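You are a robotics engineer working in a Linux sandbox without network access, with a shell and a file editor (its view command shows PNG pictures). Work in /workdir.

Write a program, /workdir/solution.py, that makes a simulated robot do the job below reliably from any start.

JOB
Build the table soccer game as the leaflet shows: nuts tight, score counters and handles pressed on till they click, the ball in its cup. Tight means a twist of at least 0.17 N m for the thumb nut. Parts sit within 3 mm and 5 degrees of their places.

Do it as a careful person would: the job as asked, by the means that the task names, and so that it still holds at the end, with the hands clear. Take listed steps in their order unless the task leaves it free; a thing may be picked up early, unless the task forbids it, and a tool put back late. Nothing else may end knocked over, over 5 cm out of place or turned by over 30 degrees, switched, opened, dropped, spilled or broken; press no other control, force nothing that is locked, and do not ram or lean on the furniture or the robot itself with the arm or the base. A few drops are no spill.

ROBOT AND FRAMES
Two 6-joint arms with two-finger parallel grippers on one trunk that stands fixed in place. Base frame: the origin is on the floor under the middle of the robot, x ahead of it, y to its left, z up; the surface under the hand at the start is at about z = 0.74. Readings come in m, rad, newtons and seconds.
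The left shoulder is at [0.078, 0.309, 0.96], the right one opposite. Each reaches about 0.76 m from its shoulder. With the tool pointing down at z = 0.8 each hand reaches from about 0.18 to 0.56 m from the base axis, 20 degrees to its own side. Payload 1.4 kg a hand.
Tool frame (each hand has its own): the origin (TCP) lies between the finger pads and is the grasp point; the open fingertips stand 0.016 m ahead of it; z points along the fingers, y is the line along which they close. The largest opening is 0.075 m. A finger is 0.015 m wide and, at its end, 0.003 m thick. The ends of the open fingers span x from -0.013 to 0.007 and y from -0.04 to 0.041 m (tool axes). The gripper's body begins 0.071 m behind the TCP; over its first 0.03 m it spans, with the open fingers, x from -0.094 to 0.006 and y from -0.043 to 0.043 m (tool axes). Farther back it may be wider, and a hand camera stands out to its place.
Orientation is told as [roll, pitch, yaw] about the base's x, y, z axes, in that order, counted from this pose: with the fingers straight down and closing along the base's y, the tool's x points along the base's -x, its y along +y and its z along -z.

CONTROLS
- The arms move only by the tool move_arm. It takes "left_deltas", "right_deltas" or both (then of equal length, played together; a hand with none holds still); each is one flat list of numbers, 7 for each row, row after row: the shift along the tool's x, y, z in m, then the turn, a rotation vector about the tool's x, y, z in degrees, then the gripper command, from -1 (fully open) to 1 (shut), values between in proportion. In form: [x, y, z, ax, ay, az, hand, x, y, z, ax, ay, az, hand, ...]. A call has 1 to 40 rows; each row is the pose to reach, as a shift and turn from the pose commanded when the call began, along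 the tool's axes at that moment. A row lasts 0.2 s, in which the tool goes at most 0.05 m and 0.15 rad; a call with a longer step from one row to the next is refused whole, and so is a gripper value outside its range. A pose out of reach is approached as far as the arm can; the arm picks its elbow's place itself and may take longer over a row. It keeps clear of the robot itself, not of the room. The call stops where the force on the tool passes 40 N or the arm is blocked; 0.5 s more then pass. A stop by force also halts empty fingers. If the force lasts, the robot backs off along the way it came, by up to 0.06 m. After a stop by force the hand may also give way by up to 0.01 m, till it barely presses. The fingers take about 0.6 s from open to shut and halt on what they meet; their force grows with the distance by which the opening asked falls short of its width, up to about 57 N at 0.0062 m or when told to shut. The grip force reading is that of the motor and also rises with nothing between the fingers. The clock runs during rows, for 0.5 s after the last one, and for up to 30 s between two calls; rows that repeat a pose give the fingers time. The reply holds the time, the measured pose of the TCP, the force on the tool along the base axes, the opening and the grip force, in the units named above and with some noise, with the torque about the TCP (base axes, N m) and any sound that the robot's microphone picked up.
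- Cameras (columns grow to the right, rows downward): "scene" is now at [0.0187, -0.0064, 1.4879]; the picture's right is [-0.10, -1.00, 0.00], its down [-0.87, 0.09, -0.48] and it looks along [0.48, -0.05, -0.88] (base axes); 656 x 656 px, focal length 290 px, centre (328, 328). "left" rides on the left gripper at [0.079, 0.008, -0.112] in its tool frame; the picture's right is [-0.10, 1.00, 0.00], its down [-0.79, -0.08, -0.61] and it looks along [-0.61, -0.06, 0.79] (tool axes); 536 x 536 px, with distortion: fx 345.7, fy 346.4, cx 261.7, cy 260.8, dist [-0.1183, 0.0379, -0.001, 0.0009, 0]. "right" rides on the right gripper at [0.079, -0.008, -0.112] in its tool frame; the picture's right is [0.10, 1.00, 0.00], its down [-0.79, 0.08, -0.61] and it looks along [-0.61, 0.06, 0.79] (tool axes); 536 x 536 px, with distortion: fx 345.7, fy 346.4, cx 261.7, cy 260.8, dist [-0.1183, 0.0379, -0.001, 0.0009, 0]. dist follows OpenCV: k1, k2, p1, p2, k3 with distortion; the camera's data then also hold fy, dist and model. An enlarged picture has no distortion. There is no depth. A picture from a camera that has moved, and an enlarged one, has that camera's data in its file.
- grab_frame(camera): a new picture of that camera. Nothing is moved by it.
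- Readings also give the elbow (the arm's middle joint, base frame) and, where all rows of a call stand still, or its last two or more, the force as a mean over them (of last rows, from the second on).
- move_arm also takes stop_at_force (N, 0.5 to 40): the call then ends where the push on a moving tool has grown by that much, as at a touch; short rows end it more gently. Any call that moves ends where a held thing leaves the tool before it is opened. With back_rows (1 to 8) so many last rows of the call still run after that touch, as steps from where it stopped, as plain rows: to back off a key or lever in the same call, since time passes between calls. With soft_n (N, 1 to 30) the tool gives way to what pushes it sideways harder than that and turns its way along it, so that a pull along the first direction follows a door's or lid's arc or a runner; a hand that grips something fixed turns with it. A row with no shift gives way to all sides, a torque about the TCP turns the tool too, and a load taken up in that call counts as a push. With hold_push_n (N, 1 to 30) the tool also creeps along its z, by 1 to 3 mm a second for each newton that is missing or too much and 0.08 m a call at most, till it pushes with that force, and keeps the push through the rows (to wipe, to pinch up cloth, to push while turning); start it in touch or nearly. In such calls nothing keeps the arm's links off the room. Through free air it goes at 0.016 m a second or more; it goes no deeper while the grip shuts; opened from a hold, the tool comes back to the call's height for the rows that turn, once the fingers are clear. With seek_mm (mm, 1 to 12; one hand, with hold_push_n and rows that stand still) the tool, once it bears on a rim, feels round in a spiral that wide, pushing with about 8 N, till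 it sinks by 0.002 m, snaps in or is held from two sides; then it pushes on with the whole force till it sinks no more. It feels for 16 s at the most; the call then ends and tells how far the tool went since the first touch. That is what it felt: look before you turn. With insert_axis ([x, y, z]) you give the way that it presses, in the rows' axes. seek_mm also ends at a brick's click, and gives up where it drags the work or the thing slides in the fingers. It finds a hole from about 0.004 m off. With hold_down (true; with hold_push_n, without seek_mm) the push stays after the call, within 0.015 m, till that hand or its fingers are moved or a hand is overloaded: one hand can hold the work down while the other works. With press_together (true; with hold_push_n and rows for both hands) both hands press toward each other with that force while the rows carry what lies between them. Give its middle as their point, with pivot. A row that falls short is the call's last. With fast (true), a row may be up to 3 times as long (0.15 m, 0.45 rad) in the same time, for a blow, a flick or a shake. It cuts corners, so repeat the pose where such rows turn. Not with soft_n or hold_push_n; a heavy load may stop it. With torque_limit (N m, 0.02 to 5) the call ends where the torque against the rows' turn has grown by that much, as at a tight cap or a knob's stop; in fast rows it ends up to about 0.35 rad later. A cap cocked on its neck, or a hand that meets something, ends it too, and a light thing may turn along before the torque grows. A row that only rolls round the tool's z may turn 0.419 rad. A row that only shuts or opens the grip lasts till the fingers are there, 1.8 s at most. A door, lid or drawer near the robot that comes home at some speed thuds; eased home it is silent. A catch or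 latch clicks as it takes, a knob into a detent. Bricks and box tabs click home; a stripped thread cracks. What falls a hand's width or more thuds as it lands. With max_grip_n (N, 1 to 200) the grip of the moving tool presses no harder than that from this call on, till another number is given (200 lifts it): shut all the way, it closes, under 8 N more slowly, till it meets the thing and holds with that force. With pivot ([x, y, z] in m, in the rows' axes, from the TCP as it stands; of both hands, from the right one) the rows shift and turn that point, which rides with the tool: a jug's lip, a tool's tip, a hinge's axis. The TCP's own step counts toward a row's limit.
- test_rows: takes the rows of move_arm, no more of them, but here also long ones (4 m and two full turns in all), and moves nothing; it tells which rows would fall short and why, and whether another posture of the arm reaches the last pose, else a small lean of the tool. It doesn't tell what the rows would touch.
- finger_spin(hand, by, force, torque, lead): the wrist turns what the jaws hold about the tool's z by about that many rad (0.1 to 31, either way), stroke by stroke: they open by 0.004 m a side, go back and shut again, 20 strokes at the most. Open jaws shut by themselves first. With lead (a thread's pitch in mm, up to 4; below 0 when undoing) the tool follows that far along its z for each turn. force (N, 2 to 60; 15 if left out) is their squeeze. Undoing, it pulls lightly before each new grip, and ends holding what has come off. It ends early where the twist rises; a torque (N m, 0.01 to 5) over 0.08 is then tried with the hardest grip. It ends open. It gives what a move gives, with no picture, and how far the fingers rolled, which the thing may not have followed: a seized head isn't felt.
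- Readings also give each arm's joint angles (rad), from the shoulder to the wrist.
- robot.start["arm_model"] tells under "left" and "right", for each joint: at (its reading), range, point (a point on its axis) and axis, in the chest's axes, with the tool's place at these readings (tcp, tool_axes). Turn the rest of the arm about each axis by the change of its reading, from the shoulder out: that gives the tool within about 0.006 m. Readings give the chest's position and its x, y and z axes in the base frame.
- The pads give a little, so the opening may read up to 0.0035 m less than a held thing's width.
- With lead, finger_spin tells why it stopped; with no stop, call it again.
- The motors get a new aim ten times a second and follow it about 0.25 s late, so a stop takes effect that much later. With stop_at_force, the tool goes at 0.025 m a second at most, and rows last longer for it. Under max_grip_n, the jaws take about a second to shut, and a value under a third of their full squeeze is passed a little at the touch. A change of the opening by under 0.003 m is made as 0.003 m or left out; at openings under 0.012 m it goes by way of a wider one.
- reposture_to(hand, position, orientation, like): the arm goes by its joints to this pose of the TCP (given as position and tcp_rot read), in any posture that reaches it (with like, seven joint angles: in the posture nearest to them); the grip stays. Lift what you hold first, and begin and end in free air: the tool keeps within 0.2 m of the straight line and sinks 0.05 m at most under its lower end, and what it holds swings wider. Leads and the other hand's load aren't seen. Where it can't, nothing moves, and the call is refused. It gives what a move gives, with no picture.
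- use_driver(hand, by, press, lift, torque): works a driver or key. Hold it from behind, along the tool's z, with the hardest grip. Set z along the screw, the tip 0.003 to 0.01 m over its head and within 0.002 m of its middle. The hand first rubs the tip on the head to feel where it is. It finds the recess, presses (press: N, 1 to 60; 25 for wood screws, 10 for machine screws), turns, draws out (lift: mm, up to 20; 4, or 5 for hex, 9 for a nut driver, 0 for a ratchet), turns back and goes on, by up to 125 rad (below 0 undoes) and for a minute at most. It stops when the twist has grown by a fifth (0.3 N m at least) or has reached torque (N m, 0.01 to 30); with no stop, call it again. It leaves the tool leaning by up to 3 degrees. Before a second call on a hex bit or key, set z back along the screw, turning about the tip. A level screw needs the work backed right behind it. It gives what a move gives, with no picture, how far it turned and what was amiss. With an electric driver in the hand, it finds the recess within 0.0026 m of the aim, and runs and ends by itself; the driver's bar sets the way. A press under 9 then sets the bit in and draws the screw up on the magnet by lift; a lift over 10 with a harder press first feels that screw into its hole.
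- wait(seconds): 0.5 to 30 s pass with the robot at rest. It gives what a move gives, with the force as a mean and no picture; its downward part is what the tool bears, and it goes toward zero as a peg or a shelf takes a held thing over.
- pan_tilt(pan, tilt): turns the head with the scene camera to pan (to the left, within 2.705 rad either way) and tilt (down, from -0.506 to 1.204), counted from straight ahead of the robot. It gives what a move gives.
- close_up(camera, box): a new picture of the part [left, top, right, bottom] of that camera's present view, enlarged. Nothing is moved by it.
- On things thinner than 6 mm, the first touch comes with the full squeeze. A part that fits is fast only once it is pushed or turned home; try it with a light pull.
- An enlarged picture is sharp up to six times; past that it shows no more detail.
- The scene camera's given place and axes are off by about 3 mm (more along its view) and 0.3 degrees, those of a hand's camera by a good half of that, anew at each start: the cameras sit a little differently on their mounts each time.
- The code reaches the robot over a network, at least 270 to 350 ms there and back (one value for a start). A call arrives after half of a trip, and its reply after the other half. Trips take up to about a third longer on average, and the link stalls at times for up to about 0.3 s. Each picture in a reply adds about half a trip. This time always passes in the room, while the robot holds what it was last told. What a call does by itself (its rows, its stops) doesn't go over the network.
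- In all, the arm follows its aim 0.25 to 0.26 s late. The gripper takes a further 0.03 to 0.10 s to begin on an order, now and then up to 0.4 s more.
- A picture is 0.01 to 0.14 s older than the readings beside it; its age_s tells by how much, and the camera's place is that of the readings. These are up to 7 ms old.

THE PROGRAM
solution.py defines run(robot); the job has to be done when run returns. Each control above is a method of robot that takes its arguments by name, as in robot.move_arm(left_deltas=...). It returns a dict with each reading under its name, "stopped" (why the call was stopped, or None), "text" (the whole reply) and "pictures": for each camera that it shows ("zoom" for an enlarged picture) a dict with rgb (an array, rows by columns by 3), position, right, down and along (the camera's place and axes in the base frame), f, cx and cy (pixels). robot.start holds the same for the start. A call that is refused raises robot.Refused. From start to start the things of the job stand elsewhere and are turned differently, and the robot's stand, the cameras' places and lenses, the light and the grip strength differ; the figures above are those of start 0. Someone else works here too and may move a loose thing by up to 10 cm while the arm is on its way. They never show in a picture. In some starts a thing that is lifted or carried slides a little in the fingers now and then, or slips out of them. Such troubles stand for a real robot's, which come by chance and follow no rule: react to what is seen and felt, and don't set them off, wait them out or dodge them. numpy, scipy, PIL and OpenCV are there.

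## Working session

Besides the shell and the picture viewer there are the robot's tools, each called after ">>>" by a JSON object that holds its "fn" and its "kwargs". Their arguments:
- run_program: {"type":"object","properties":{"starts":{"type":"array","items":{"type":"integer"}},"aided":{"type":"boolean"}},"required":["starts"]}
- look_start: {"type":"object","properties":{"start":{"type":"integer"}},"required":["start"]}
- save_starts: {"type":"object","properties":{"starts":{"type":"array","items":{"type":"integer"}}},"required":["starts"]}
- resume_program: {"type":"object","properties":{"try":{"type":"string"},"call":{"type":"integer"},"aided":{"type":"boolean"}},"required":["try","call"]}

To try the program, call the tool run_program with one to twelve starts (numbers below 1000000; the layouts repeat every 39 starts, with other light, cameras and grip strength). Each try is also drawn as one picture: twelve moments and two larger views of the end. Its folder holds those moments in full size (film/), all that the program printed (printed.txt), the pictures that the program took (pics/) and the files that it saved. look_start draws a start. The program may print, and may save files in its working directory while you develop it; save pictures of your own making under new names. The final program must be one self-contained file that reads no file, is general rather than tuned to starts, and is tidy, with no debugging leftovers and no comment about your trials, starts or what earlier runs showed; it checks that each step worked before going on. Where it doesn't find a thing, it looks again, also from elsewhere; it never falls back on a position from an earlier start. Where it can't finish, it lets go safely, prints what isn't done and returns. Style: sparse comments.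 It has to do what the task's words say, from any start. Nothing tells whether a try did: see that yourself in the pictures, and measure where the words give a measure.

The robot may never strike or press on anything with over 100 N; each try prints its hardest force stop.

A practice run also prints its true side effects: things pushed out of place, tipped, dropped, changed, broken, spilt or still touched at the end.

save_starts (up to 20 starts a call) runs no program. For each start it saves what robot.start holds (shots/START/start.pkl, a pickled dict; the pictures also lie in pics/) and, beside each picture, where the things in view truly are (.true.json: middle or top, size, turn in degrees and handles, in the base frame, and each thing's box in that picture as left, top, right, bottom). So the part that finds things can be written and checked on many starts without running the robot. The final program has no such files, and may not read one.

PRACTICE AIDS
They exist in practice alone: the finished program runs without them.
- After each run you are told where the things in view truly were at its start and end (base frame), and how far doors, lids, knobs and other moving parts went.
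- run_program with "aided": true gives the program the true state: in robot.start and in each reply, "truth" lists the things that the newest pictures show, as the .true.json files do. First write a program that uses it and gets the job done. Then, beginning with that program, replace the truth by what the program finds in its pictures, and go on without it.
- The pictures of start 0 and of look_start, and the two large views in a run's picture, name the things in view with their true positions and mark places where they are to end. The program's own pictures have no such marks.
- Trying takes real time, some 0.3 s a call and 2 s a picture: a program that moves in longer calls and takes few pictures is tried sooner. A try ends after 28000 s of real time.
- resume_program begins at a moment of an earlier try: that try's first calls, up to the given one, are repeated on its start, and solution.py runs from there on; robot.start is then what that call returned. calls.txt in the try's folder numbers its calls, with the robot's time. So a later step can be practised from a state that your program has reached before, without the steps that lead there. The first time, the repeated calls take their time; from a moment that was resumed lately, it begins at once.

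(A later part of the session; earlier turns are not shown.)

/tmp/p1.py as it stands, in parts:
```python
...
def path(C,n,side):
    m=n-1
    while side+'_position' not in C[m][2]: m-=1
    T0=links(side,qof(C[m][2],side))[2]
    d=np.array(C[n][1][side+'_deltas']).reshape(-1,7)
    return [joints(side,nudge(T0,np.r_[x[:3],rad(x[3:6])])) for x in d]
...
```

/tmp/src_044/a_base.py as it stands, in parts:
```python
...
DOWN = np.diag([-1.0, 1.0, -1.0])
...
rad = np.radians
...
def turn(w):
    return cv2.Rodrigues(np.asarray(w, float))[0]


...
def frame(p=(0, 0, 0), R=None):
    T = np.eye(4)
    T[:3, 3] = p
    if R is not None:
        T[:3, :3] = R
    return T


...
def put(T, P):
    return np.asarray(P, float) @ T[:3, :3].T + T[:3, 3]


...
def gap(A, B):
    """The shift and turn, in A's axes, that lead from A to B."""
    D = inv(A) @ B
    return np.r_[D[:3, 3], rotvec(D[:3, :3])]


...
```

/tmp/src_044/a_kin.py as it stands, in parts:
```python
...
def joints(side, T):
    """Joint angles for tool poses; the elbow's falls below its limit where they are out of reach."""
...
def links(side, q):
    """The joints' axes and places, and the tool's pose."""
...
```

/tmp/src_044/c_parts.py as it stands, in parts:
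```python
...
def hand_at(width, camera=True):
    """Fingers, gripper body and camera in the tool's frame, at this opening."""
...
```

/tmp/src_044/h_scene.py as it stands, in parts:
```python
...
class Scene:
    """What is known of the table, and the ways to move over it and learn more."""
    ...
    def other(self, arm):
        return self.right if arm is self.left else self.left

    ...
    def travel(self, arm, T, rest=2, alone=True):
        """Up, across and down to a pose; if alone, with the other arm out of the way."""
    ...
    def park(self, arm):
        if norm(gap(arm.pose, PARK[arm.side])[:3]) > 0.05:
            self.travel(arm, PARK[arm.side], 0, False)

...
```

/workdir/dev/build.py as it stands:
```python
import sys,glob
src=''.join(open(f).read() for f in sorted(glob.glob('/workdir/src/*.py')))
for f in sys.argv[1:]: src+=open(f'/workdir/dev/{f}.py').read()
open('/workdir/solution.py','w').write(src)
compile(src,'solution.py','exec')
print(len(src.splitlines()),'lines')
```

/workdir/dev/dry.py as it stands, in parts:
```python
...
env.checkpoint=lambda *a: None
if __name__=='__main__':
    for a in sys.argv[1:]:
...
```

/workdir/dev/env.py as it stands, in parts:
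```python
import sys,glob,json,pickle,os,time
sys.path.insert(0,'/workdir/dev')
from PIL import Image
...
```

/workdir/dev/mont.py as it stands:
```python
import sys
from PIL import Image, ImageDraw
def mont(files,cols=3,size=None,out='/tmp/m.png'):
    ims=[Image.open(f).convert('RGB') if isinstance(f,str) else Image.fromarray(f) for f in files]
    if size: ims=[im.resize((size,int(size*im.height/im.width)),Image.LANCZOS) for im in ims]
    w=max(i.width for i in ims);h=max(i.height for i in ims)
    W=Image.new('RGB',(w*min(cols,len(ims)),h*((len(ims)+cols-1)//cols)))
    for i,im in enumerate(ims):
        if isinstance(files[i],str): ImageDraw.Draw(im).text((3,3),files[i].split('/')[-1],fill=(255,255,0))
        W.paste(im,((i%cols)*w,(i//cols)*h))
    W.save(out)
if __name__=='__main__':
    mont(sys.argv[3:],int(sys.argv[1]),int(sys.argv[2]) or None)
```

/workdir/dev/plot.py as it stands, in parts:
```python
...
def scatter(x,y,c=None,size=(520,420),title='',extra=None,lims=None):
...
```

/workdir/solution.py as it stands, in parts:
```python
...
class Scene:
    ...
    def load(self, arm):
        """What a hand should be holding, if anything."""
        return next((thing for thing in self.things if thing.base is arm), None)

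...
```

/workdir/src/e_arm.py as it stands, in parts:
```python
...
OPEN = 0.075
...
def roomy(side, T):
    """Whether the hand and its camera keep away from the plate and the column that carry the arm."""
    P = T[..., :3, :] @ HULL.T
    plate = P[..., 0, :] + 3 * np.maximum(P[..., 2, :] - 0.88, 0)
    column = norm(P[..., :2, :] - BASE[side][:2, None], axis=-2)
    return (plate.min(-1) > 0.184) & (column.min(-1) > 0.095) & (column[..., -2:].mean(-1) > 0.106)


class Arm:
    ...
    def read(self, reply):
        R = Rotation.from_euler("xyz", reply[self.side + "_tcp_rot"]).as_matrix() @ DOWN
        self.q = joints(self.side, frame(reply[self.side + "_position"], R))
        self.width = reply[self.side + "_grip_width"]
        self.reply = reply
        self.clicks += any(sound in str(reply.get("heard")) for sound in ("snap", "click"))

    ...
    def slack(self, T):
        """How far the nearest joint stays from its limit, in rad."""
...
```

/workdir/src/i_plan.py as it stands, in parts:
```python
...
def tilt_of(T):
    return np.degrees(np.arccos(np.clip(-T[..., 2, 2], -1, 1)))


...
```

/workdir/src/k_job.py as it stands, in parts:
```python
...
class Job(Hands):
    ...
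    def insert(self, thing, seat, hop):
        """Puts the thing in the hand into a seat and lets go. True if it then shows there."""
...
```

View /workdir/runs/044_start22/film.png

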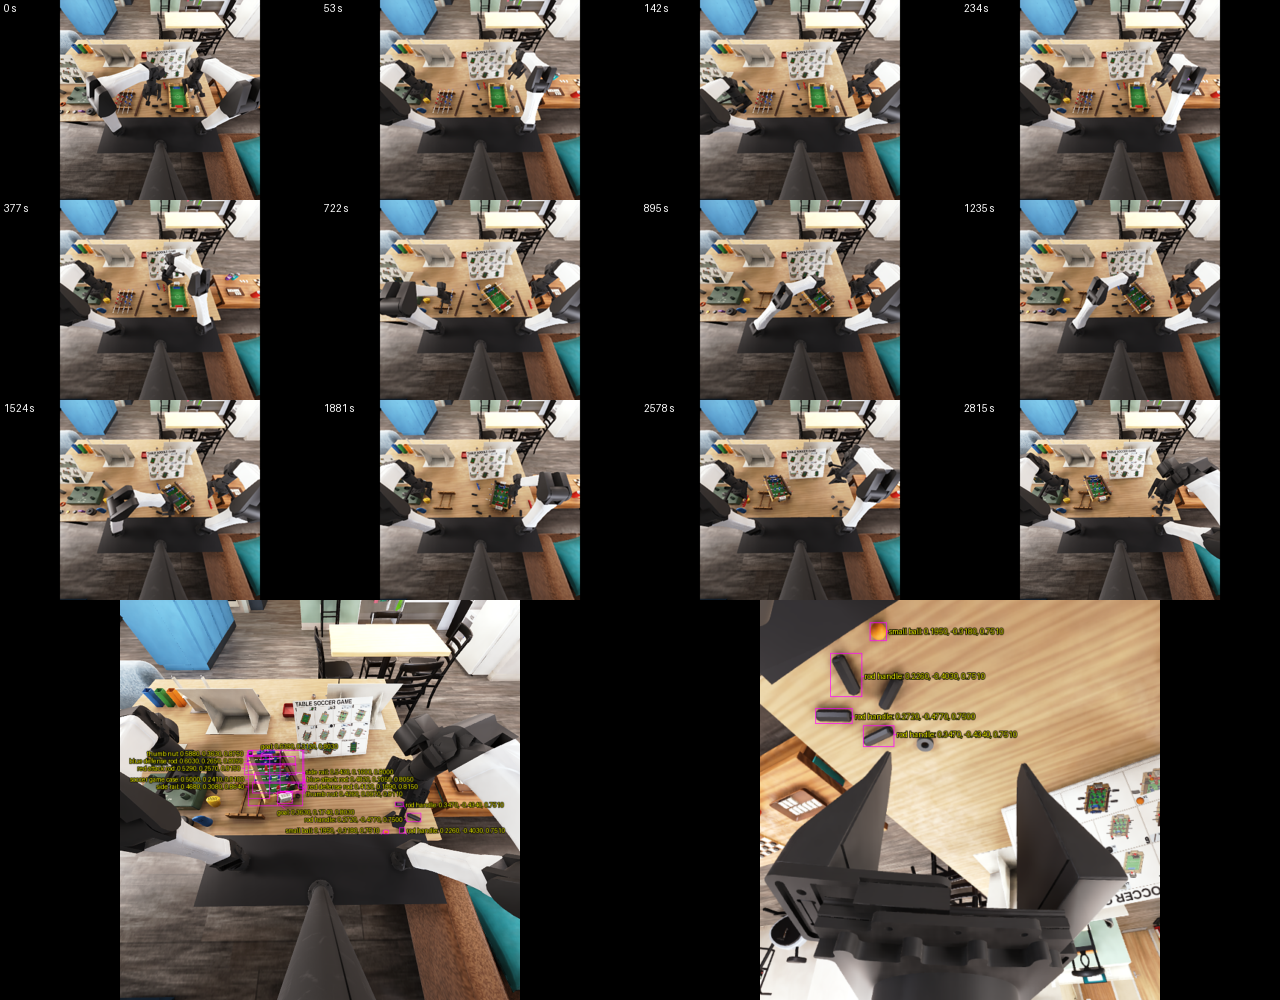

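```bash
cd /workdir; tail -50 runs/022_start8/solution.py | cut -c1-220; head -c 1500 runs/022_start8/printed.txt; python3 - <<'E'
import pickle
r=pickle.load(open('/workdir/runs/022_start8/rec.pkl','rb')); print(type(r),len(r)); print(r[0]); print(r[1])
E
```

```text
        s.f = getattr(robot, 'replay', False) is not True; s.k = 0
        s.keep('start', {}, robot.start); _TAPE[0] = s

    def keep(s, name, k, r, rgb=False):
        if s.f:
            if isinstance(r, dict):
                r = dict(r, pictures={c: {a: b for a, b in p.items() if a != 'rgb' or rgb} for c, p in r.get('pictures', {}).items()})
            with open(f'tape{s.k // 150:02d}.pkl', 'ab') as f: pickle.dump((name, k, r), f)
            s.k += 1

    def __getattr__(s, name):
        def call(**k):
            try:
                r = getattr(s.r, name)(**k)
            except s.Refused as e:
                s.keep(name, k, str(e)); log('REFUSED', name, e); raise
            s.n += 1; s.t = r.get('time', s.t); s.keep(name, k, r)
            if r.get('stopped'): log('STOPPED', name, r['stopped'])
            if 'out of reach' in r.get('text', ''): log([l for l in r['text'].split('\n') if 'out of reach' in l])
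            for key in r:
                if 'sound' in key or 'heard' in key: log(key, r[key])
            return r
        return call


def mmd(g): return np.r_[np.asarray(g[:3]) * 1000, np.degrees(g[3:])]
def truth(r, name): return [t for t in r.get('truth', []) if name in t['name']]
_TAPE = [None]
def log(*a):
    t = _TAPE[0]
    if t is not None and t.f:
        with open('log.txt', 'a') as f: print(f'[{t.n} {t.t:.0f}s]', *a, file=f)
    else: print(*a)
import re
def run(robot):
    S = Scene(robot); rng = np.random.default_rng(0); rec = []
    for arm, s in ((S.right, -1), (S.left, 1)):
        S.park(S.other(arm)); S.travel(arm, frame((.36, s * .2, .9), DOWN))
        T0 = links(arm.side, arm.aim)[2]
        for k in range(330 if s < 0 else 130):
            y, z = s * rng.uniform(-.08, .45), rng.choice([.755, .775, .8, .83, .87])
            az = np.arctan2(y - s * .3, .18)
            R = turn(Z * (az + rng.uniform(-1.9, 1.9))) @ turn(Y * rad(rng.choice([0, 0, rng.uniform(-35, 45)]))) @ DOWN
            Ts = [frame((x, y, z), R) for x in np.arange(.34, .1, -.008)]
            if arm.slack(Ts[0]) < .05: continue
            st = np.array([gap(T0, T) for T in Ts])
            try: r = robot.test_rows(**{arm.side + '_deltas': np.c_[st[:, :3], np.degrees(st[:, 3:]), -np.ones(len(st))].ravel().tolist()})
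            except robot.Refused as e: print(e); continue
            rec.append((arm.side, Ts, r['text']))
    pickle.dump(rec, open('rec.pkl', 'wb'))
<class 'list'> 439
('right', [array([[-0.05785601,  0.99832494,  0.        ,  0.34      ],
       [ 0.99832494,  0.05785601,  0.        , -0.25758969],
       [ 0.        ,  0.        , -1.        ,  0.8       ],
       [ 0.        ,  0.        ,  0.        ,  1.        ]]), array([[-0.05785601,  0.99832494,  0.        ,  0.332     ],
       [ 0.99832494,  0.05785601,  0.        , -0.25758969],
       [ 0.        ,  0.        , -1.        ,  0.8       ],
       [ 0.        ,  0.        ,  0.        ,  1.        ]]), array([[-0.05785601,  0.99832494,  0.        ,  0.324     ],
       [ 0.99832494,  0.05785601,  0.        , -0.25758969],
       [ 0.        ,  0.        , -1.        ,  0.8       ],
       [ 0.        ,  0.        ,  0.        ,  1.        ]]), array([[-0.05785601,  0.99832494,  0.        ,  0.316     ],
       [ 0.99832494,  0.05785601,  0.        , -0.25758969],
       [ 0.        ,  0.        , -1.        ,  0.8       ],
       [ 0.        ,  0.        ,  0.        ,  1.        ]]), array([[-0.05785601,  0.99832494,  0.        ,  0.308     ],
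       [ 0.99832494,  0.05785601,  0.        , -0.25758969],
       [ 0.        ,  0.        , -1.        ,  0.8       ],
       [ 0.        ,  0.        ,  0.        ,  1.        ]]), array([[-0.05785601,  0.99832494,  0.        ,  0.3       ],
       [ 0.99832494,  0.05785601,  0.        , -0.25758969],
       [ 0.        ,  0.        , -1.        ,  0.8       ],
       [ 0.        ,  0.        ,  0.        ,  1.        ]]), array([[-0.05785601,  0.99832494,  0.        ,  0.292     ],
       [ 0.99832494,  0.05785601,  0.        , -0.25758969],
       [ 0.        ,  0.        , -1.        ,  0.8       ],
       [ 0.        ,  0.        ,  0.        ,  1.        ]]), array([[-0.05785601,  0.99832494,  0.        ,  0.284     ],
       [ 0.99832494,  0.05785601,  0.        , -0.25758969],
       [ 0.        ,  0.        , -1.        ,  0.8       ],
       [ 0.        ,  0.        ,  0.        ,  1.        ]]), array([[-0.05785601,  0.99832494,  0.        ,  0.276     ],
       [ 0.99832494,  0.05785601,  0.        , -0.25758969],
       [ 0.        ,  0.        , -1.        ,  0.8       ],
       [ 0.        ,  0.        ,  0.        ,  1.        ]]), array([[-0.05785601,  0.99832494,  0.        ,  0.268     ],
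       [ 0.99832494,  0.05785601,  0.        , -0.25758969],
       [ 0.        ,  0.        , -1.        ,  0.8       ],
       [ 0.        ,  0.        ,  0.        ,  1.        ]]), array([[-0.05785601,  0.99832494,  0.        ,  0.26      ],
       [ 0.99832494,  0.05785601,  0.        , -0.25758969],
       [ 0.        ,  0.        , -1.        ,  0.8       ],
       [ 0.        ,  0.        ,  0.        ,  1.        ]]), array([[-0.05785601,  0.99832494,  0.        ,  0.252     ],
       [ 0.99832494,  0.05785601,  0.        , -0.25758969],
       [ 0.        ,  0.        , -1.        ,  0.8       ],
       [ 0.        ,  0.        ,  0.        ,  1.        ]]), array([[-0.05785601,  0.99832494,  0.        ,  0.244     ],
       [ 0.99832494,  0.05785601,  0.        , -0.25758969],
       [ 0.        ,  0.        , -1.        ,  0.8       ],
       [ 0.        ,  0.        ,  0.        ,  1.        ]]), array([[-0.05785601,  0.99832494,  0.        ,  0.236     ],
       [ 0.99832494,  0.05785601,  0.        , -0.25758969],
       [ 0.        ,  0.        , -1.        ,  0.8       ],
       [ 0.        ,  0.        ,  0.        ,  1.        ]]), array([[-0.05785601,  0.99832494,  0.        ,  0.228     ],
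       [ 0.99832494,  0.05785601,  0.        , -0.25758969],
       [ 0.        ,  0.        , -1.        ,  0.8       ],
       [ 0.        ,  0.        ,  0.        ,  1.        ]]), array([[-0.05785601,  0.99832494,  0.        ,  0.22      ],
       [ 0.99832494,  0.05785601,  0.        , -0.25758969],
       [ 0.        ,  0.        , -1.        ,  0.8       ],
       [ 0.        ,  0.        ,  0.        ,  1.        ]]), array([[-0.05785601,  0.99832494,  0.        ,  0.212     ],
       [ 0.99832494,  0.05785601,  0.        , -0.25758969],
       [ 0.        ,  0.        , -1.        ,  0.8       ],
       [ 0.        ,  0.        ,  0.        ,  1.        ]]), array([[-0.05785601,  0.99832494,  0.        ,  0.204     ],
       [ 0.99832494,  0.05785601,  0.        , -0.25758969],
       [ 0.        ,  0.        , -1.        ,  0.8       ],
       [ 0.        ,  0.        ,  0.        ,  1.        ]]), array([[-0.05785601,  0.99832494,  0.        ,  0.196     ],
       [ 0.99832494,  0.05785601,  0.        , -0.25758969],
       [ 0.        ,  0.        , -1.        ,  0.8       ],
       [ 0.        ,  0.        ,  0.        ,  1.        ]]), array([[-0.05785601,  0.99832494,  0.        ,  0.188     ],
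       [ 0.99832494,  0.05785601,  0.        , -0.25758969],
       [ 0.        ,  0.        , -1.        ,  0.8       ],
       [ 0.        ,  0.        ,  0.        ,  1.        ]]), array([[-0.05785601,  0.99832494,  0.        ,  0.18      ],
       [ 0.99832494,  0.05785601,  0.        , -0.25758969],
       [ 0.        ,  0.        , -1.        ,  0.8       ],
       [ 0.        ,  0.        ,  0.        ,  1.        ]]), array([[-0.05785601,  0.99832494,  0.        ,  0.172     ],
       [ 0.99832494,  0.05785601,  0.        , -0.25758969],
       [ 0.        ,  0.        , -1.        ,  0.8       ],
       [ 0.        ,  0.        ,  0.        ,  1.        ]]), array([[-0.05785601,  0.99832494,  0.        ,  0.164     ],
       [ 0.99832494,  0.05785601,  0.        , -0.25758969],
       [ 0.        ,  0.        , -1.        ,  0.8       ],
       [ 0.        ,  0.        ,  0.        ,  1.        ]]), array([[-0.05785601,  0.99832494,  0.        ,  0.156     ],
       [ 0.99832494,  0.05785601,  0.        , -0.25758969],
       [ 0.        ,  0.        , -1.        ,  0.8       ],
       [ 0.        ,  0.        ,  0.        ,  1.        ]]), array([[-0.05785601,  0.99832494,  0.        ,  0.148     ],
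       [ 0.99832494,  0.05785601,  0.        , -0.25758969],
       [ 0.        ,  0.        , -1.        ,  0.8       ],
       [ 0.        ,  0.        ,  0.        ,  1.        ]]), array([[-0.05785601,  0.99832494,  0.        ,  0.14      ],
       [ 0.99832494,  0.05785601,  0.        , -0.25758969],
       [ 0.        ,  0.        , -1.        ,  0.8       ],
       [ 0.        ,  0.        ,  0.        ,  1.        ]]), array([[-0.05785601,  0.99832494,  0.        ,  0.132     ],
       [ 0.99832494,  0.05785601,  0.        , -0.25758969],
       [ 0.        ,  0.        , -1.        ,  0.8       ],
       [ 0.        ,  0.        ,  0.        ,  1.        ]]), array([[-0.05785601,  0.99832494,  0.        ,  0.124     ],
       [ 0.99832494,  0.05785601,  0.        , -0.25758969],
       [ 0.        ,  0.        , -1.        ,  0.8       ],
       [ 0.        ,  0.        ,  0.        ,  1.        ]]), array([[-0.05785601,  0.99832494,  0.        ,  0.116     ],
       [ 0.99832494,  0.05785601,  0.        , -0.25758969],
       [ 0.        ,  0.        , -1.        ,  0.8       ],
       [ 0.        ,  0.        ,  0.        ,  1.        ]]), array([[-0.05785601,  0.99832494,  0.        ,  0.108     ],
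       [ 0.99832494,  0.05785601,  0.        , -0.25758969],
       [ 0.        ,  0.        , -1.        ,  0.8       ],
       [ 0.        ,  0.        ,  0.        ,  1.        ]])], "right hand would fall short: row 16, 17, 18, 19, 20, 21, 22, 23, 24, 25, 26, 27, 28, 29, 30 (row 16: the arm would meet the robot's body; short by 0.007 m and 0.0 rad; no clear posture reaches the last pose from here)")
('right', [array([[-0.91041179, -0.12859101, -0.39321079,  0.34      ],
       [-0.11805086,  0.99169771, -0.05098668, -0.35103323],
       [ 0.39650267,  0.        , -0.91803357,  0.83      ],
       [ 0.        ,  0.        ,  0.        ,  1.        ]]), array([[-0.91041179, -0.12859101, -0.39321079,  0.332     ],
       [-0.11805086,  0.99169771, -0.05098668, -0.35103323],
       [ 0.39650267,  0.        , -0.91803357,  0.83      ],
       [ 0.        ,  0.        ,  0.        ,  1.        ]]), array([[-0.91041179, -0.12859101, -0.39321079,  0.324     ],
       [-0.11805086,  0.99169771, -0.05098668, -0.35103323],
       [ 0.39650267,  0.        , -0.91803357,  0.83      ],
       [ 0.        ,  0.        ,  0.        ,  1.        ]]), array([[-0.91041179, -0.12859101, -0.39321079,  0.316     ],
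       [-0.11805086,  0.99169771, -0.05098668, -0.35103323],
       [ 0.39650267,  0.        , -0.91803357,  0.83      ],
       [ 0.        ,  0.        ,  0.        ,  1.        ]]), array([[-0.91041179, -0.12859101, -0.39321079,  0.308     ],
       [-0.11805086,  0.99169771, -0.05098668, -0.35103323],
       [ 0.39650267,  0.        , -0.91803357,  0.83      ],
       [ 0.        ,  0.        ,  0.        ,  1.        ]]), array([[-0.91041179, -0.12859101, -0.39321079,  0.3       ],
       [-0.11805086,  0.99169771, -0.05098668, -0.35103323],
       [ 0.39650267,  0.        , -0.91803357,  0.83      ],
       [ 0.        ,  0.        ,  0.        ,  1.        ]]), array([[-0.91041179, -0.12859101, -0.39321079,  0.292     ],
       [-0.11805086,  0.99169771, -0.05098668, -0.35103323],
       [ 0.39650267,  0.        , -0.91803357,  0.83      ],
       [ 0.        ,  0.        ,  0.        ,  1.        ]]), array([[-0.91041179, -0.12859101, -0.39321079,  0.284     ],
       [-0.11805086,  0.99169771, -0.05098668, -0.35103323],
       [ 0.39650267,  0.        , -0.91803357,  0.83      ],
       [ 0.        ,  0.        ,  0.        ,  1.        ]]), array([[-0.91041179, -0.12859101, -0.39321079,  0.276     ],
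       [-0.11805086,  0.99169771, -0.05098668, -0.35103323],
       [ 0.39650267,  0.        , -0.91803357,  0.83      ],
       [ 0.        ,  0.        ,  0.        ,  1.        ]]), array([[-0.91041179, -0.12859101, -0.39321079,  0.268     ],
       [-0.11805086,  0.99169771, -0.05098668, -0.35103323],
       [ 0.39650267,  0.        , -0.91803357,  0.83      ],
       [ 0.        ,  0.        ,  0.        ,  1.        ]]), array([[-0.91041179, -0.12859101, -0.39321079,  0.26      ],
       [-0.11805086,  0.99169771, -0.05098668, -0.35103323],
       [ 0.39650267,  0.        , -0.91803357,  0.83      ],
       [ 0.        ,  0.        ,  0.        ,  1.        ]]), array([[-0.91041179, -0.12859101, -0.39321079,  0.252     ],
       [-0.11805086,  0.99169771, -0.05098668, -0.35103323],
       [ 0.39650267,  0.        , -0.91803357,  0.83      ],
       [ 0.        ,  0.        ,  0.        ,  1.        ]]), array([[-0.91041179, -0.12859101, -0.39321079,  0.244     ],
       [-0.11805086,  0.99169771, -0.05098668, -0.35103323],
       [ 0.39650267,  0.        , -0.91803357,  0.83      ],
       [ 0.        ,  0.        ,  0.        ,  1.        ]]), array([[-0.91041179, -0.12859101, -0.39321079,  0.236     ],
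       [-0.11805086,  0.99169771, -0.05098668, -0.35103323],
       [ 0.39650267,  0.        , -0.91803357,  0.83      ],
       [ 0.        ,  0.        ,  0.        ,  1.        ]]), array([[-0.91041179, -0.12859101, -0.39321079,  0.228     ],
       [-0.11805086,  0.99169771, -0.05098668, -0.35103323],
       [ 0.39650267,  0.        , -0.91803357,  0.83      ],
       [ 0.        ,  0.        ,  0.        ,  1.        ]]), array([[-0.91041179, -0.12859101, -0.39321079,  0.22      ],
       [-0.11805086,  0.99169771, -0.05098668, -0.35103323],
       [ 0.39650267,  0.        , -0.91803357,  0.83      ],
       [ 0.        ,  0.        ,  0.        ,  1.        ]]), array([[-0.91041179, -0.12859101, -0.39321079,  0.212     ],
       [-0.11805086,  0.99169771, -0.05098668, -0.35103323],
       [ 0.39650267,  0.        , -0.91803357,  0.83      ],
       [ 0.        ,  0.        ,  0.        ,  1.        ]]), array([[-0.91041179, -0.12859101, -0.39321079,  0.204     ],
       [-0.11805086,  0.99169771, -0.05098668, -0.35103323],
       [ 0.39650267,  0.        , -0.91803357,  0.83      ],
       [ 0.        ,  0.        ,  0.        ,  1.        ]]), array([[-0.91041179, -0.12859101, -0.39321079,  0.196     ],
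       [-0.11805086,  0.99169771, -0.05098668, -0.35103323],
       [ 0.39650267,  0.        , -0.91803357,  0.83      ],
       [ 0.        ,  0.        ,  0.        ,  1.        ]]), array([[-0.91041179, -0.12859101, -0.39321079,  0.188     ],
       [-0.11805086,  0.99169771, -0.05098668, -0.35103323],
       [ 0.39650267,  0.        , -0.91803357,  0.83      ],
       [ 0.        ,  0.        ,  0.        ,  1.        ]]), array([[-0.91041179, -0.12859101, -0.39321079,  0.18      ],
       [-0.11805086,  0.99169771, -0.05098668, -0.35103323],
       [ 0.39650267,  0.        , -0.91803357,  0.83      ],
       [ 0.        ,  0.        ,  0.        ,  1.        ]]), array([[-0.91041179, -0.12859101, -0.39321079,  0.172     ],
       [-0.11805086,  0.99169771, -0.05098668, -0.35103323],
       [ 0.39650267,  0.        , -0.91803357,  0.83      ],
       [ 0.        ,  0.        ,  0.        ,  1.        ]]), array([[-0.91041179, -0.12859101, -0.39321079,  0.164     ],
       [-0.11805086,  0.99169771, -0.05098668, -0.35103323],
       [ 0.39650267,  0.        , -0.91803357,  0.83      ],
       [ 0.        ,  0.        ,  0.        ,  1.        ]]), array([[-0.91041179, -0.12859101, -0.39321079,  0.156     ],
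       [-0.11805086,  0.99169771, -0.05098668, -0.35103323],
       [ 0.39650267,  0.        , -0.91803357,  0.83      ],
       [ 0.        ,  0.        ,  0.        ,  1.        ]]), array([[-0.91041179, -0.12859101, -0.39321079,  0.148     ],
       [-0.11805086,  0.99169771, -0.05098668, -0.35103323],
       [ 0.39650267,  0.        , -0.91803357,  0.83      ],
       [ 0.        ,  0.        ,  0.        ,  1.        ]]), array([[-0.91041179, -0.12859101, -0.39321079,  0.14      ],
       [-0.11805086,  0.99169771, -0.05098668, -0.35103323],
       [ 0.39650267,  0.        , -0.91803357,  0.83      ],
       [ 0.        ,  0.        ,  0.        ,  1.        ]]), array([[-0.91041179, -0.12859101, -0.39321079,  0.132     ],
       [-0.11805086,  0.99169771, -0.05098668, -0.35103323],
       [ 0.39650267,  0.        , -0.91803357,  0.83      ],
       [ 0.        ,  0.        ,  0.        ,  1.        ]]), array([[-0.91041179, -0.12859101, -0.39321079,  0.124     ],
       [-0.11805086,  0.99169771, -0.05098668, -0.35103323],
       [ 0.39650267,  0.        , -0.91803357,  0.83      ],
       [ 0.        ,  0.        ,  0.        ,  1.        ]]), array([[-0.91041179, -0.12859101, -0.39321079,  0.116     ],
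       [-0.11805086,  0.99169771, -0.05098668, -0.35103323],
       [ 0.39650267,  0.        , -0.91803357,  0.83      ],
       [ 0.        ,  0.        ,  0.        ,  1.        ]]), array([[-0.91041179, -0.12859101, -0.39321079,  0.108     ],
       [-0.11805086,  0.99169771, -0.05098668, -0.35103323],
       [ 0.39650267,  0.        , -0.91803357,  0.83      ],
       [ 0.        ,  0.        ,  0.        ,  1.        ]])], "right hand would fall short: row 22, 23, 24, 25, 26, 27, 28, 29, 30 (row 22: the arm would meet the robot's body; short by 0.01 m and 0.0 rad; no clear posture reaches the last pose from here)")
```

```bash
cd /workdir; cat > dev/x10.py <<'E'


def run(robot):
    S = Scene(robot); rng = np.random.default_rng(1); rec = []
    for arm, s in ((S.right, -1), (S.left, 1)):
        arm.errors = np.zeros(16)
        S.park(S.other(arm))
        for opening in (0.04, 0.075, 0.0):
            arm.opening = opening
            S.travel(arm, frame((.34, s * .15, .9), DOWN))
            T0, n = links(arm.side, arm.aim)[2], 0
            while n < {0.04: 520, 0.075: 130, 0.0: 130}[opening] * (1 if s < 0 else 0.25):
                y, z = s * rng.uniform(-.12, .45), rng.choice([.755, .755, .755, .775, .8, .83, .86, .9, .95])
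                R = turn(Z * rng.uniform(-1.2, 1.2)) @ turn(Y * rad(rng.uniform(-15, 55))) @ turn(Z * rng.uniform(-np.pi, np.pi)) @ DOWN
                Ts = np.array([frame((x, y, z), R) for x in np.arange(.29, .11, -.005)])
                ok = np.cumprod(arm.slack(Ts) > .02).astype(bool)
                if ok.sum() < 14: continue
                Ts = Ts[ok]; st = np.array([gap(T0, T) for T in Ts]); n += 1
                try: r = robot.test_rows(**{arm.side + '_deltas': np.c_[st[:, :3], np.degrees(st[:, 3:]), np.full(len(st), 1 - 2 * opening / OPEN)].ravel().tolist()})
                except robot.Refused as e: print(e); continue
                rec.append((arm.side, opening, Ts, r['text']))
            pickle.dump(rec, open('rec.pkl', 'wb'))
E
python3 dev/build.py rec x10
```

```text
2516 lines
```

>>> {"fn": "run_program", "kwargs": {"starts": [8]}}

```text
start 8: the program ran to its end; ended at 299 s after 988 calls; force stops 0; side effects: none; picture: runs/046_start8/film.png
truly, at the start (base frame, m): soccer game case middle [0.468, -0.149, 0.781], turned -88.0 degrees; red defense rod middle [0.456, 0.432, 0.776], turned -137.0 degrees; blue attack rod middle [0.484, 0.347, 0.776], turned -137.0 degrees; red attack rod middle [0.442, 0.475, 0.776], turned -137.0 degrees; blue defense rod middle [0.47, 0.39, 0.776], turned -137.0 degrees; goal middle [0.253, -0.159, 0.76], turned 83.0 degrees; side rail middle [0.435, 0.175, 0.746], turned -106.0 degrees; goal middle [0.528, -0.34, 0.76], turned 35.0 degrees; side rail middle [0.45, -0.435, 0.746], turned 83.0 degrees; small ball middle [0.34, -0.353, 0.751], turned -102.0 degrees; rod handle middle [0.285, 0.057, 0.75], turned -159.0 degrees; thumb nut middle [0.559, 0.001, 0.746], turned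 -71.0 degrees; rod handle middle [0.34, 0.075, 0.75], turned 0.0 degrees; thumb nut middle [0.344, -0.001, 0.746], turned -173.0 degrees; rod handle middle [0.404, 0.043, 0.75], turned -163.0 degrees; thumb nut middle [0.243, 0.141, 0.746], turned 106.0 degrees
truly, at the end (base frame, m): soccer game case middle [0.468, -0.149, 0.781], turned -88.0 degrees; red defense rod middle [0.456, 0.432, 0.776], turned -137.0 degrees; blue attack rod middle [0.484, 0.347, 0.776], turned -137.0 degrees; red attack rod middle [0.442, 0.475, 0.776], turned -137.0 degrees; blue defense rod middle [0.47, 0.39, 0.776], turned -137.0 degrees; goal middle [0.253, -0.159, 0.76], turned 83.0 degrees; side rail middle [0.435, 0.175, 0.746], turned -106.0 degrees; goal middle [0.528, -0.34, 0.76], turned 35.0 degrees; side rail middle [0.45, -0.435, 0.746], turned 83.0 degrees; small ball middle [0.34, -0.353, 0.751], turned -102.0 degrees; rod handle middle [0.285, 0.057, 0.75], turned -159.0 degrees; thumb nut middle [0.559, 0.001, 0.746], turned -71.0 degrees; rod handle middle [0.34, 0.075, 0.75], turned 0.0 degrees; rod handle middle [0.404, 0.043, 0.75], turned -163.0 degrees; thumb nut middle [0.243, 0.141, 0.746], turned 106.0 degrees; rod handle middle [0.457, 0.062, 0.75], turned -4.0 degrees
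```

```bash
cd /workdir; cat > /tmp/b1.py <<'E'
import sys,re,collections; sys.path.insert(0,'/workdir/dev')
from env import *
rec=pickle.load(open('/workdir/runs/046_start8/rec.pkl','rb'))+[(s,.075,np.array(T),t) for s,T,t in pickle.load(open('/workdir/runs/022_start8/rec.pkl','rb'))]
D=[]; why=collections.Counter()
for side,op,Ts,t in rec:
    m=re.search(r'\(row (\d+): (.*?); short by (\S+) m',t); why[m[2] if m else t[:50]]+=1
    if m and 'body' in m[2] and int(m[1])>1: D.append((side,op,Ts[int(m[1])-2],Ts[int(m[1])-1],float(m[3])))
    elif not m: D.append((side,op,Ts[-1],None,0))
    elif int(m[1])>1: D.append((side,op,Ts[int(m[1])-2],None,0))
if __name__=='__main__':
    print(why)
    import matplotlib; matplotlib.use('Agg'); import matplotlib.pyplot as plt
    f,ax=plt.subplots(2,3,figsize=(16,9))
    for k,op in enumerate((.04,.075,0)):
        d=[x for x in D if x[1]==op and x[3] is not None]
        T=np.array([x[3] for x in d]); sg=np.array([1 if x[0]=='right' else -1 for x in d])
        P=np.array([put(t,hand_at(round(op*1000)).p) for t in T])
        low=np.where(P[...,2]<.88,P[...,0],1).min(1)
        c=ax[0,k].scatter(T[:,1,3]*sg,T[:,0,3],c=T[:,2,3],s=12,cmap='jet'); ax[0,k].set_title(f'TCP x at contact, open {op}'); ax[0,k].grid()
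        ax[1,k].scatter(T[:,1,3]*sg,np.minimum(low,.26),c=T[:,2,3],s=12,cmap='jet'); ax[1,k].grid()
    plt.colorbar(c); plt.tight_layout(); plt.savefig('/tmp/m.png',dpi=90)
E
python3 /tmp/b1.py 2>&1 | tail -3
```

```text
    import matplotlib; matplotlib.use('Agg'); import matplotlib.pyplot as plt
    ^^^^^^^^^^^^^^^^^
ModuleNotFoundError: No module named 'matplotlib'
```

```bash
cd /workdir; python3 - <<'E'
s=open('/tmp/b1.py').read()
s=s[:s.index("    import matplotlib")]+'''    for op in (.04,.075,0):
        d=[x for x in D if x[1]==op and x[3] is not None]
        T=np.array([x[3] for x in d]); sg=np.array([1 if x[0]=='right' else -1 for x in d])
        P=np.array([put(t,hand_at(round(op*1000)).p) for t in T])
        print('open',op,len(d),'roomy at last ok',np.mean([roomy(x[0],x[2]) for x in d]),'at first bad',np.mean([roomy(x[0],x[3]) for x in d]))
        for z in np.unique(T[:,2,3]):
            k=T[:,2,3]==z; print('  z',z,k.sum(),'tcp x',np.percentile(T[k,0,3],[0,10,50,90,100])*1000,'hand min x',np.percentile(P[k,:,0].min(1),[0,10,50,90,100])*1000)
    free=np.array([x[2][:3,3] for x in D if x[3] is None]); print(len(free)); print(free[np.argsort(free[:,0])][::12]*1000)
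'''
open('/tmp/b1.py','w').write(s)
E
python3 /tmp/b1.py 2>&1 | head -70
```

```text
Counter({"the arm would meet the robot's body": 1301, 'every row is in reach': 113, 'joint 6 at its end (1 is at the shoulder)': 1})
open 0.04 576 roomy at last ok 0.0 at first bad 0.0
  z 0.755 228 tcp x [120. 160. 190. 255. 280.] hand min x [ 58.68  94.28 142.65 156.72 159.79]
  z 0.775 74 tcp x [155.  170.  187.5 228.5 265. ] hand min x [ 62.26  93.75 141.45 156.1  158.82]
  z 0.8 80 tcp x [145.  174.5 190.  235.  270. ] hand min x [ 62.83  92.29 144.79 158.22 163.98]
  z 0.83 78 tcp x [145. 175. 185. 200. 215.] hand min x [ 52.76  86.61 128.95 153.4  163.34]
  z 0.86 72 tcp x [165.  170.5 185.  190.  210. ] hand min x [ 36.5   73.74 106.96 156.59 163.17]
  z 0.9 26 tcp x [120.  125.  157.5 182.5 210. ] hand min x [ 10.47  25.98  85.3  107.99 113.2 ]
  z 0.95 18 tcp x [115. 115. 140. 150. 150.] hand min x [  1.71  32.55  61.82 106.06 108.87]
open 0.075 585 roomy at last ok 0.0 at first bad 0.0
  z 0.755 148 tcp x [125.  172.  207.5 268.  332. ] hand min x [ 62.1   94.89 142.67 156.91 160.14]
  z 0.775 120 tcp x [150. 172. 220. 268. 300.] hand min x [ 55.04  79.28 148.57 158.63 160.02]
  z 0.8 101 tcp x [135. 175. 212. 252. 284.] hand min x [ 64.86  89.59 145.09 158.73 162.09]
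  z 0.83 100 tcp x [164.  187.7 204.  220.  284. ] hand min x [ 64.08  86.72 121.35 149.01 164.39]
  z 0.86 23 tcp x [130. 176. 195. 200. 205.] hand min x [ 59.94  83.56 119.75 153.06 156.83]
  z 0.87 85 tcp x [132. 172. 196. 196. 212.] hand min x [ 22.13  65.89 104.29 132.44 151.25]
  z 0.9 6 tcp x [140.  145.  167.5 205.  225. ] hand min x [ 49.94  61.55 102.19 115.09 117.31]
  z 0.95 2 tcp x [145.  145.5 147.5 149.5 150. ] hand min x [54.86 58.72 74.2  89.67 93.54]
open 0 140 roomy at last ok 0.0 at first bad 0.0
  z 0.755 52 tcp x [135.  145.5 177.5 229.5 265. ] hand min x [ 72.1   81.79 132.47 150.75 156.59]
  z 0.775 13 tcp x [150. 160. 165. 214. 230.] hand min x [ 78.23  85.59 132.91 150.33 155.99]
  z 0.8 24 tcp x [165.  165.  170.  205.5 230. ] hand min x [ 57.    73.12 118.58 150.43 155.32]
  z 0.83 25 tcp x [165. 165. 170. 203. 225.] hand min x [ 76.89  98.64 119.52 154.67 160.07]
  z 0.86 18 tcp x [160.  165.  170.  171.5 175. ] hand min x [ 36.84  64.38  99.31 135.02 145.97]
  z 0.9 4 tcp x [120.  121.5 125.  128.5 130. ] hand min x [46.55 46.75 52.55 87.12 99.64]
  z 0.95 4 tcp x [125.  126.5 132.5 135.  135. ] hand min x [35.82 36.46 48.07 77.44 85.69]
114
[[ 115.   -121.3   950.  ]
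 [ 115.   -106.19  900.  ]
 [ 115.   -138.27  900.  ]
 [ 115.     -7.31  900.  ]
 [ 115.    115.39  900.  ]
 [ 115.   -398.37  900.  ]
 [ 115.    -40.3   950.  ]
 [ 115.      9.7   950.  ]
 [ 190.   -374.91  860.  ]
 [ 220.   -137.31  800.  ]]
```

```bash
cd /workdir; cat > /tmp/b2.py <<'E'
import sys; sys.path.insert(0,'/tmp')
from b1 import *
from scipy.optimize import least_squares
d=[x for x in D if x[3] is not None]
Tm=np.array([(x[2]+x[3])/2 for x in d]); op=np.array([x[1] for x in d]); sg=np.array([1 if x[0]=='left' else -1 for x in d])
def pts(o): h=hand_at(round(o*1000)); return np.r_[h.p,h.corners]
PS={o:pts(o) for o in set(op)}
W=[put(T,PS[o]) for T,o in zip(Tm,op)]
def plate(P,x0,z0,z1):
    a=P[:,0]-x0; b=np.maximum(z0-P[:,2],P[:,2]-z1)
    return np.where((a<0)&(b<0),np.maximum(a,b),np.hypot(np.maximum(a,0),np.maximum(b,0)))
def col(P,s,r,top):
    a=np.hypot(P[:,0]-.06,P[:,1]-.3*s)-r; b=P[:,2]-top
    return np.where((a<0)&(b<0),np.maximum(a,b),np.hypot(np.maximum(a,0),np.maximum(b,0)))
def res(p): return np.array([min(plate(P,*p[:3]).min(),col(P,s,*p[3:5]).min())-p[5] for P,s in zip(W,sg)])*1000
for p0 in ([.14,.85,.89,.05,1.0,.012],[.14,.7,.89,.05,1.0,.012],[.14,.8,.87,.05,1.1,.012]):
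    r=least_squares(res,p0,loss='soft_l1',f_scale=2,diff_step=1e-3); e=res(r.x); print(r.x*1000,np.percentile(e,[0,1,5,25,50,75,95,99,100]))
for i in np.r_[np.argsort(-e)[:25],np.argsort(e)[:8]]:
    P=W[i]; a,b=plate(P,*r.x[:3]),col(P,sg[i],*r.x[3:5]); k=np.minimum(a,b).argmin()
    print('%.0f'%e[i],op[i],sg[i],(Tm[i,:3,3]*1000).round(),'tilt %.0f'%tilt_of(Tm[i]),'plate %.0f col %.0f'%(a.min()*1000,b.min()*1000),(PS[op[i]][k]*1000).round(),(P[k]*1000).round(),np.degrees(joints(d[i][0],Tm[i])).round())
E
OMP_NUM_THREADS=1 python3 /tmp/b2.py
```

```text
[ 240.59  848.35  874.4    55.3  1056.65  -12.34] [-15.78  -8.18  -0.67  -0.51  -0.16   0.3    2.    16.3   21.4 ]
[ 249.26  -58.82  943.42  144.42 1089.03  -90.47] [-61.45 -37.13 -19.01  -3.39   0.08   2.65   6.6   12.04  39.54]
[ 200.51  756.67  894.39   86.99 -327.32  -40.38] [-28.42 -26.17  -9.75  -2.41  -0.     2.45  24.36  76.37  79.91]
80 0.0 -1 [ 132. -295.  950.] tilt 2 plate 40 col 1261 [ 2.  3. 16.] [ 135. -293.  934.] [-24. -43. 138.  85.  -1. -60.]
80 0.04 -1 [ 132. -240.  950.] tilt 1 plate 39 col 1261 [  2. -23.  16.] [ 120. -260.  934.] [ 19. -36. 136.  80.   0. -48.]
80 0.0 -1 [ 137. -320.  950.] tilt 6 plate 39 col 1261 [ 2. -3. 16.] [ 136. -321.  934.] [-30. -41. 137.  78.   3. -16.]
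80 0.04 -1 [ 147. -258.  950.] tilt 1 plate 39 col 1261 [-12.  23.  16.] [ 172. -264.  934.] [ -2. -40. 138.  83.   1. -75.]
79 0.04 -1 [ 147. -238.  950.] tilt 5 plate 39 col 1261 [  2. -23.  16.] [ 158. -258.  933.] [ 32. -33. 134.  74.   1.  -3.]
79 0.04 1 [152. 253. 950.] tilt 6 plate 39 col 1261 [ 2. 23. 16.] [159. 274. 933.] [-23. -34. 134.  74.  -1.   5.]
78 0.04 1 [152. 275. 950.] tilt 4 plate 38 col 1260 [-12. -23.  16.] [128. 272. 932.] [-45. -43. 139.  82.   3. -65.]
78 0.0 -1 [ 127. -283.  950.] tilt 19 plate 37 col 1259 [-12.   3.  16.] [ 136. -283.  932.] [ 29. -22. 134.  84. -11. -18.]
78 0.04 -1 [ 142. -271.  950.] tilt 7 plate 37 col 1259 [-12. -23.  16.] [ 145. -295.  932.] [  1. -28. 134.  80.   5. -19.]
77 0.04 -1 [ 152. -275.  950.] tilt 6 plate 37 col 1259 [-12. -23.  16.] [ 135. -292.  931.] [-18. -42. 139.  81.   6. -56.]
77 0.0 -1 [ 137. -286.  950.] tilt 15 plate 37 col 1259 [-12.  -3.  16.] [ 145. -288.  931.] [ -8. -21. 133.  82.   7.  -5.]
77 0.04 -1 [ 117. -221.  950.] tilt 9 plate 37 col 1259 [  2. -23.  16.] [ 117. -242.  931.] [ 35. -43. 138.  76.   2. -37.]
77 0.075 -1 [ 147. -322.  950.] tilt 6 plate 36 col 1258 [-12.  40.  16.] [ 165. -285.  931.] [ -9. -26. 133.  79.  -3.  -2.]
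76 0.075 -1 [ 152. -396.  950.] tilt 16 plate 36 col 1260 [-12. -40.  16.] [ 193. -401.  930.] [ -6. -33. 139.  78. -15.  79.]
76 0.04 1 [147. 331. 950.] tilt 11 plate 36 col 1258 [  2. -23.  16.] [167. 330. 930.] [ 28. -30. 133.  83.   9.  60.]
76 0.04 1 [142. 241. 950.] tilt 26 plate 36 col 1258 [-12. -23.  16.] [165. 237. 930.] [ 21. -25. 140.  83. -19.  46.]
75 0.04 -1 [ 132. -401.  950.] tilt 11 plate 35 col 1257 [-12.  23.  16.] [ 118. -383.  929.] [-23. -47. 141.  78.  -7.  88.]
75 0.04 -1 [ 117. -237.  950.] tilt 14 plate 35 col 1256 [-12.  23.  16.] [ 122. -215.  929.] [ 37. -20. 131.  82.  -2. -27.]
75 0.04 -1 [ 122. -367.  950.] tilt 16 plate 34 col 1256 [ 2. 23. 16.] [ 137. -355.  929.] [-28. -34. 136.  78. -15. -21.]
75 0.04 -1 [ 142. -237.  950.] tilt 15 plate 34 col 1256 [-12.  23.  16.] [ 164. -240.  929.] [ -3. -30. 137.  85.   9. -72.]
74 0.04 1 [147. 297. 950.] tilt 19 plate 34 col 1255 [ 2. 23. 16.] [161. 308. 928.] [  6. -28. 133.  84. -16. -56.]
74 0.04 -1 [ 117. -152.  950.] tilt 29 plate 33 col 1257 [  2. -23.  16.] [ 134. -153.  928.] [ 46. -31. 136.  63.  27.  19.]
73 0.04 -1 [ 117. -230.  950.] tilt 18 plate 32 col 1254 [-12. -23.  16.] [ 124. -249.  927.] [ 11. -29. 137.  80.  17. -14.]
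72 0.04 1 [142. 320. 950.] tilt 26 plate 32 col 1254 [-12.  23.  16.] [162. 319. 926.] [-30. -18. 136.  86.   9. -47.]
58 0.075 -1 [ 227. -275.  900.] tilt 10 plate 18 col 1212 [ 3. 45.  1.] [ 216. -231.  902.] [  5. -19. 138.  53.   5.   5.]
-28 0.075 1 [137. 442. 800.] tilt 35 plate -69 col 1094 [ 3. 45.  1.] [101. 451. 825.] [ 39.  18. 139.  41.  31.  37.]
-28 0.04 -1 [ 147. -439.  800.] tilt 42 plate -69 col 1105 [  4. -34. -20.] [ 129. -463.  825.] [-52.  43. 113.  65.  -8. -12.]
-28 0.075 -1 [ 177. -429.  755.] tilt 1 plate -69 col 1070 [  6. -64. -71.] [ 130. -472.  825.] [-47.  16. 148.  16.   1.   5.]
-28 0.0 1 [217. 434. 755.] tilt 6 plate -69 col 1073 [-81.  45. -62.] [132. 443. 825.] [ 50.  16. 147.  22.   3.  96.]
-28 0.04 -1 [ 177. -444.  775.] tilt 41 plate -69 col 1079 [-40. -46. -48.] [ 132. -481.  826.] [-64.  45. 113.  63.   1. -64.]
-28 0.075 -1 [ 224. -403.  775.] tilt 25 plate -68 col 1089 [  98.  -24. -103.] [ 131. -500.  826.] [-41.   2. 156.  15.  25.  76.]
-28 0.075 1 [176. 434. 755.] tilt 0 plate -68 col 1069 [  6.  50. -71.] [126. 444. 826.] [ 54.  16. 148.  16.  -0.  18.]
-28 0.075 -1 [ 152. -446.  755.] tilt 0 plate -68 col 1069 [  6. -50. -71.] [ 103. -460.  826.] [-60.  16. 148.  16.  -0.  -7.]
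```

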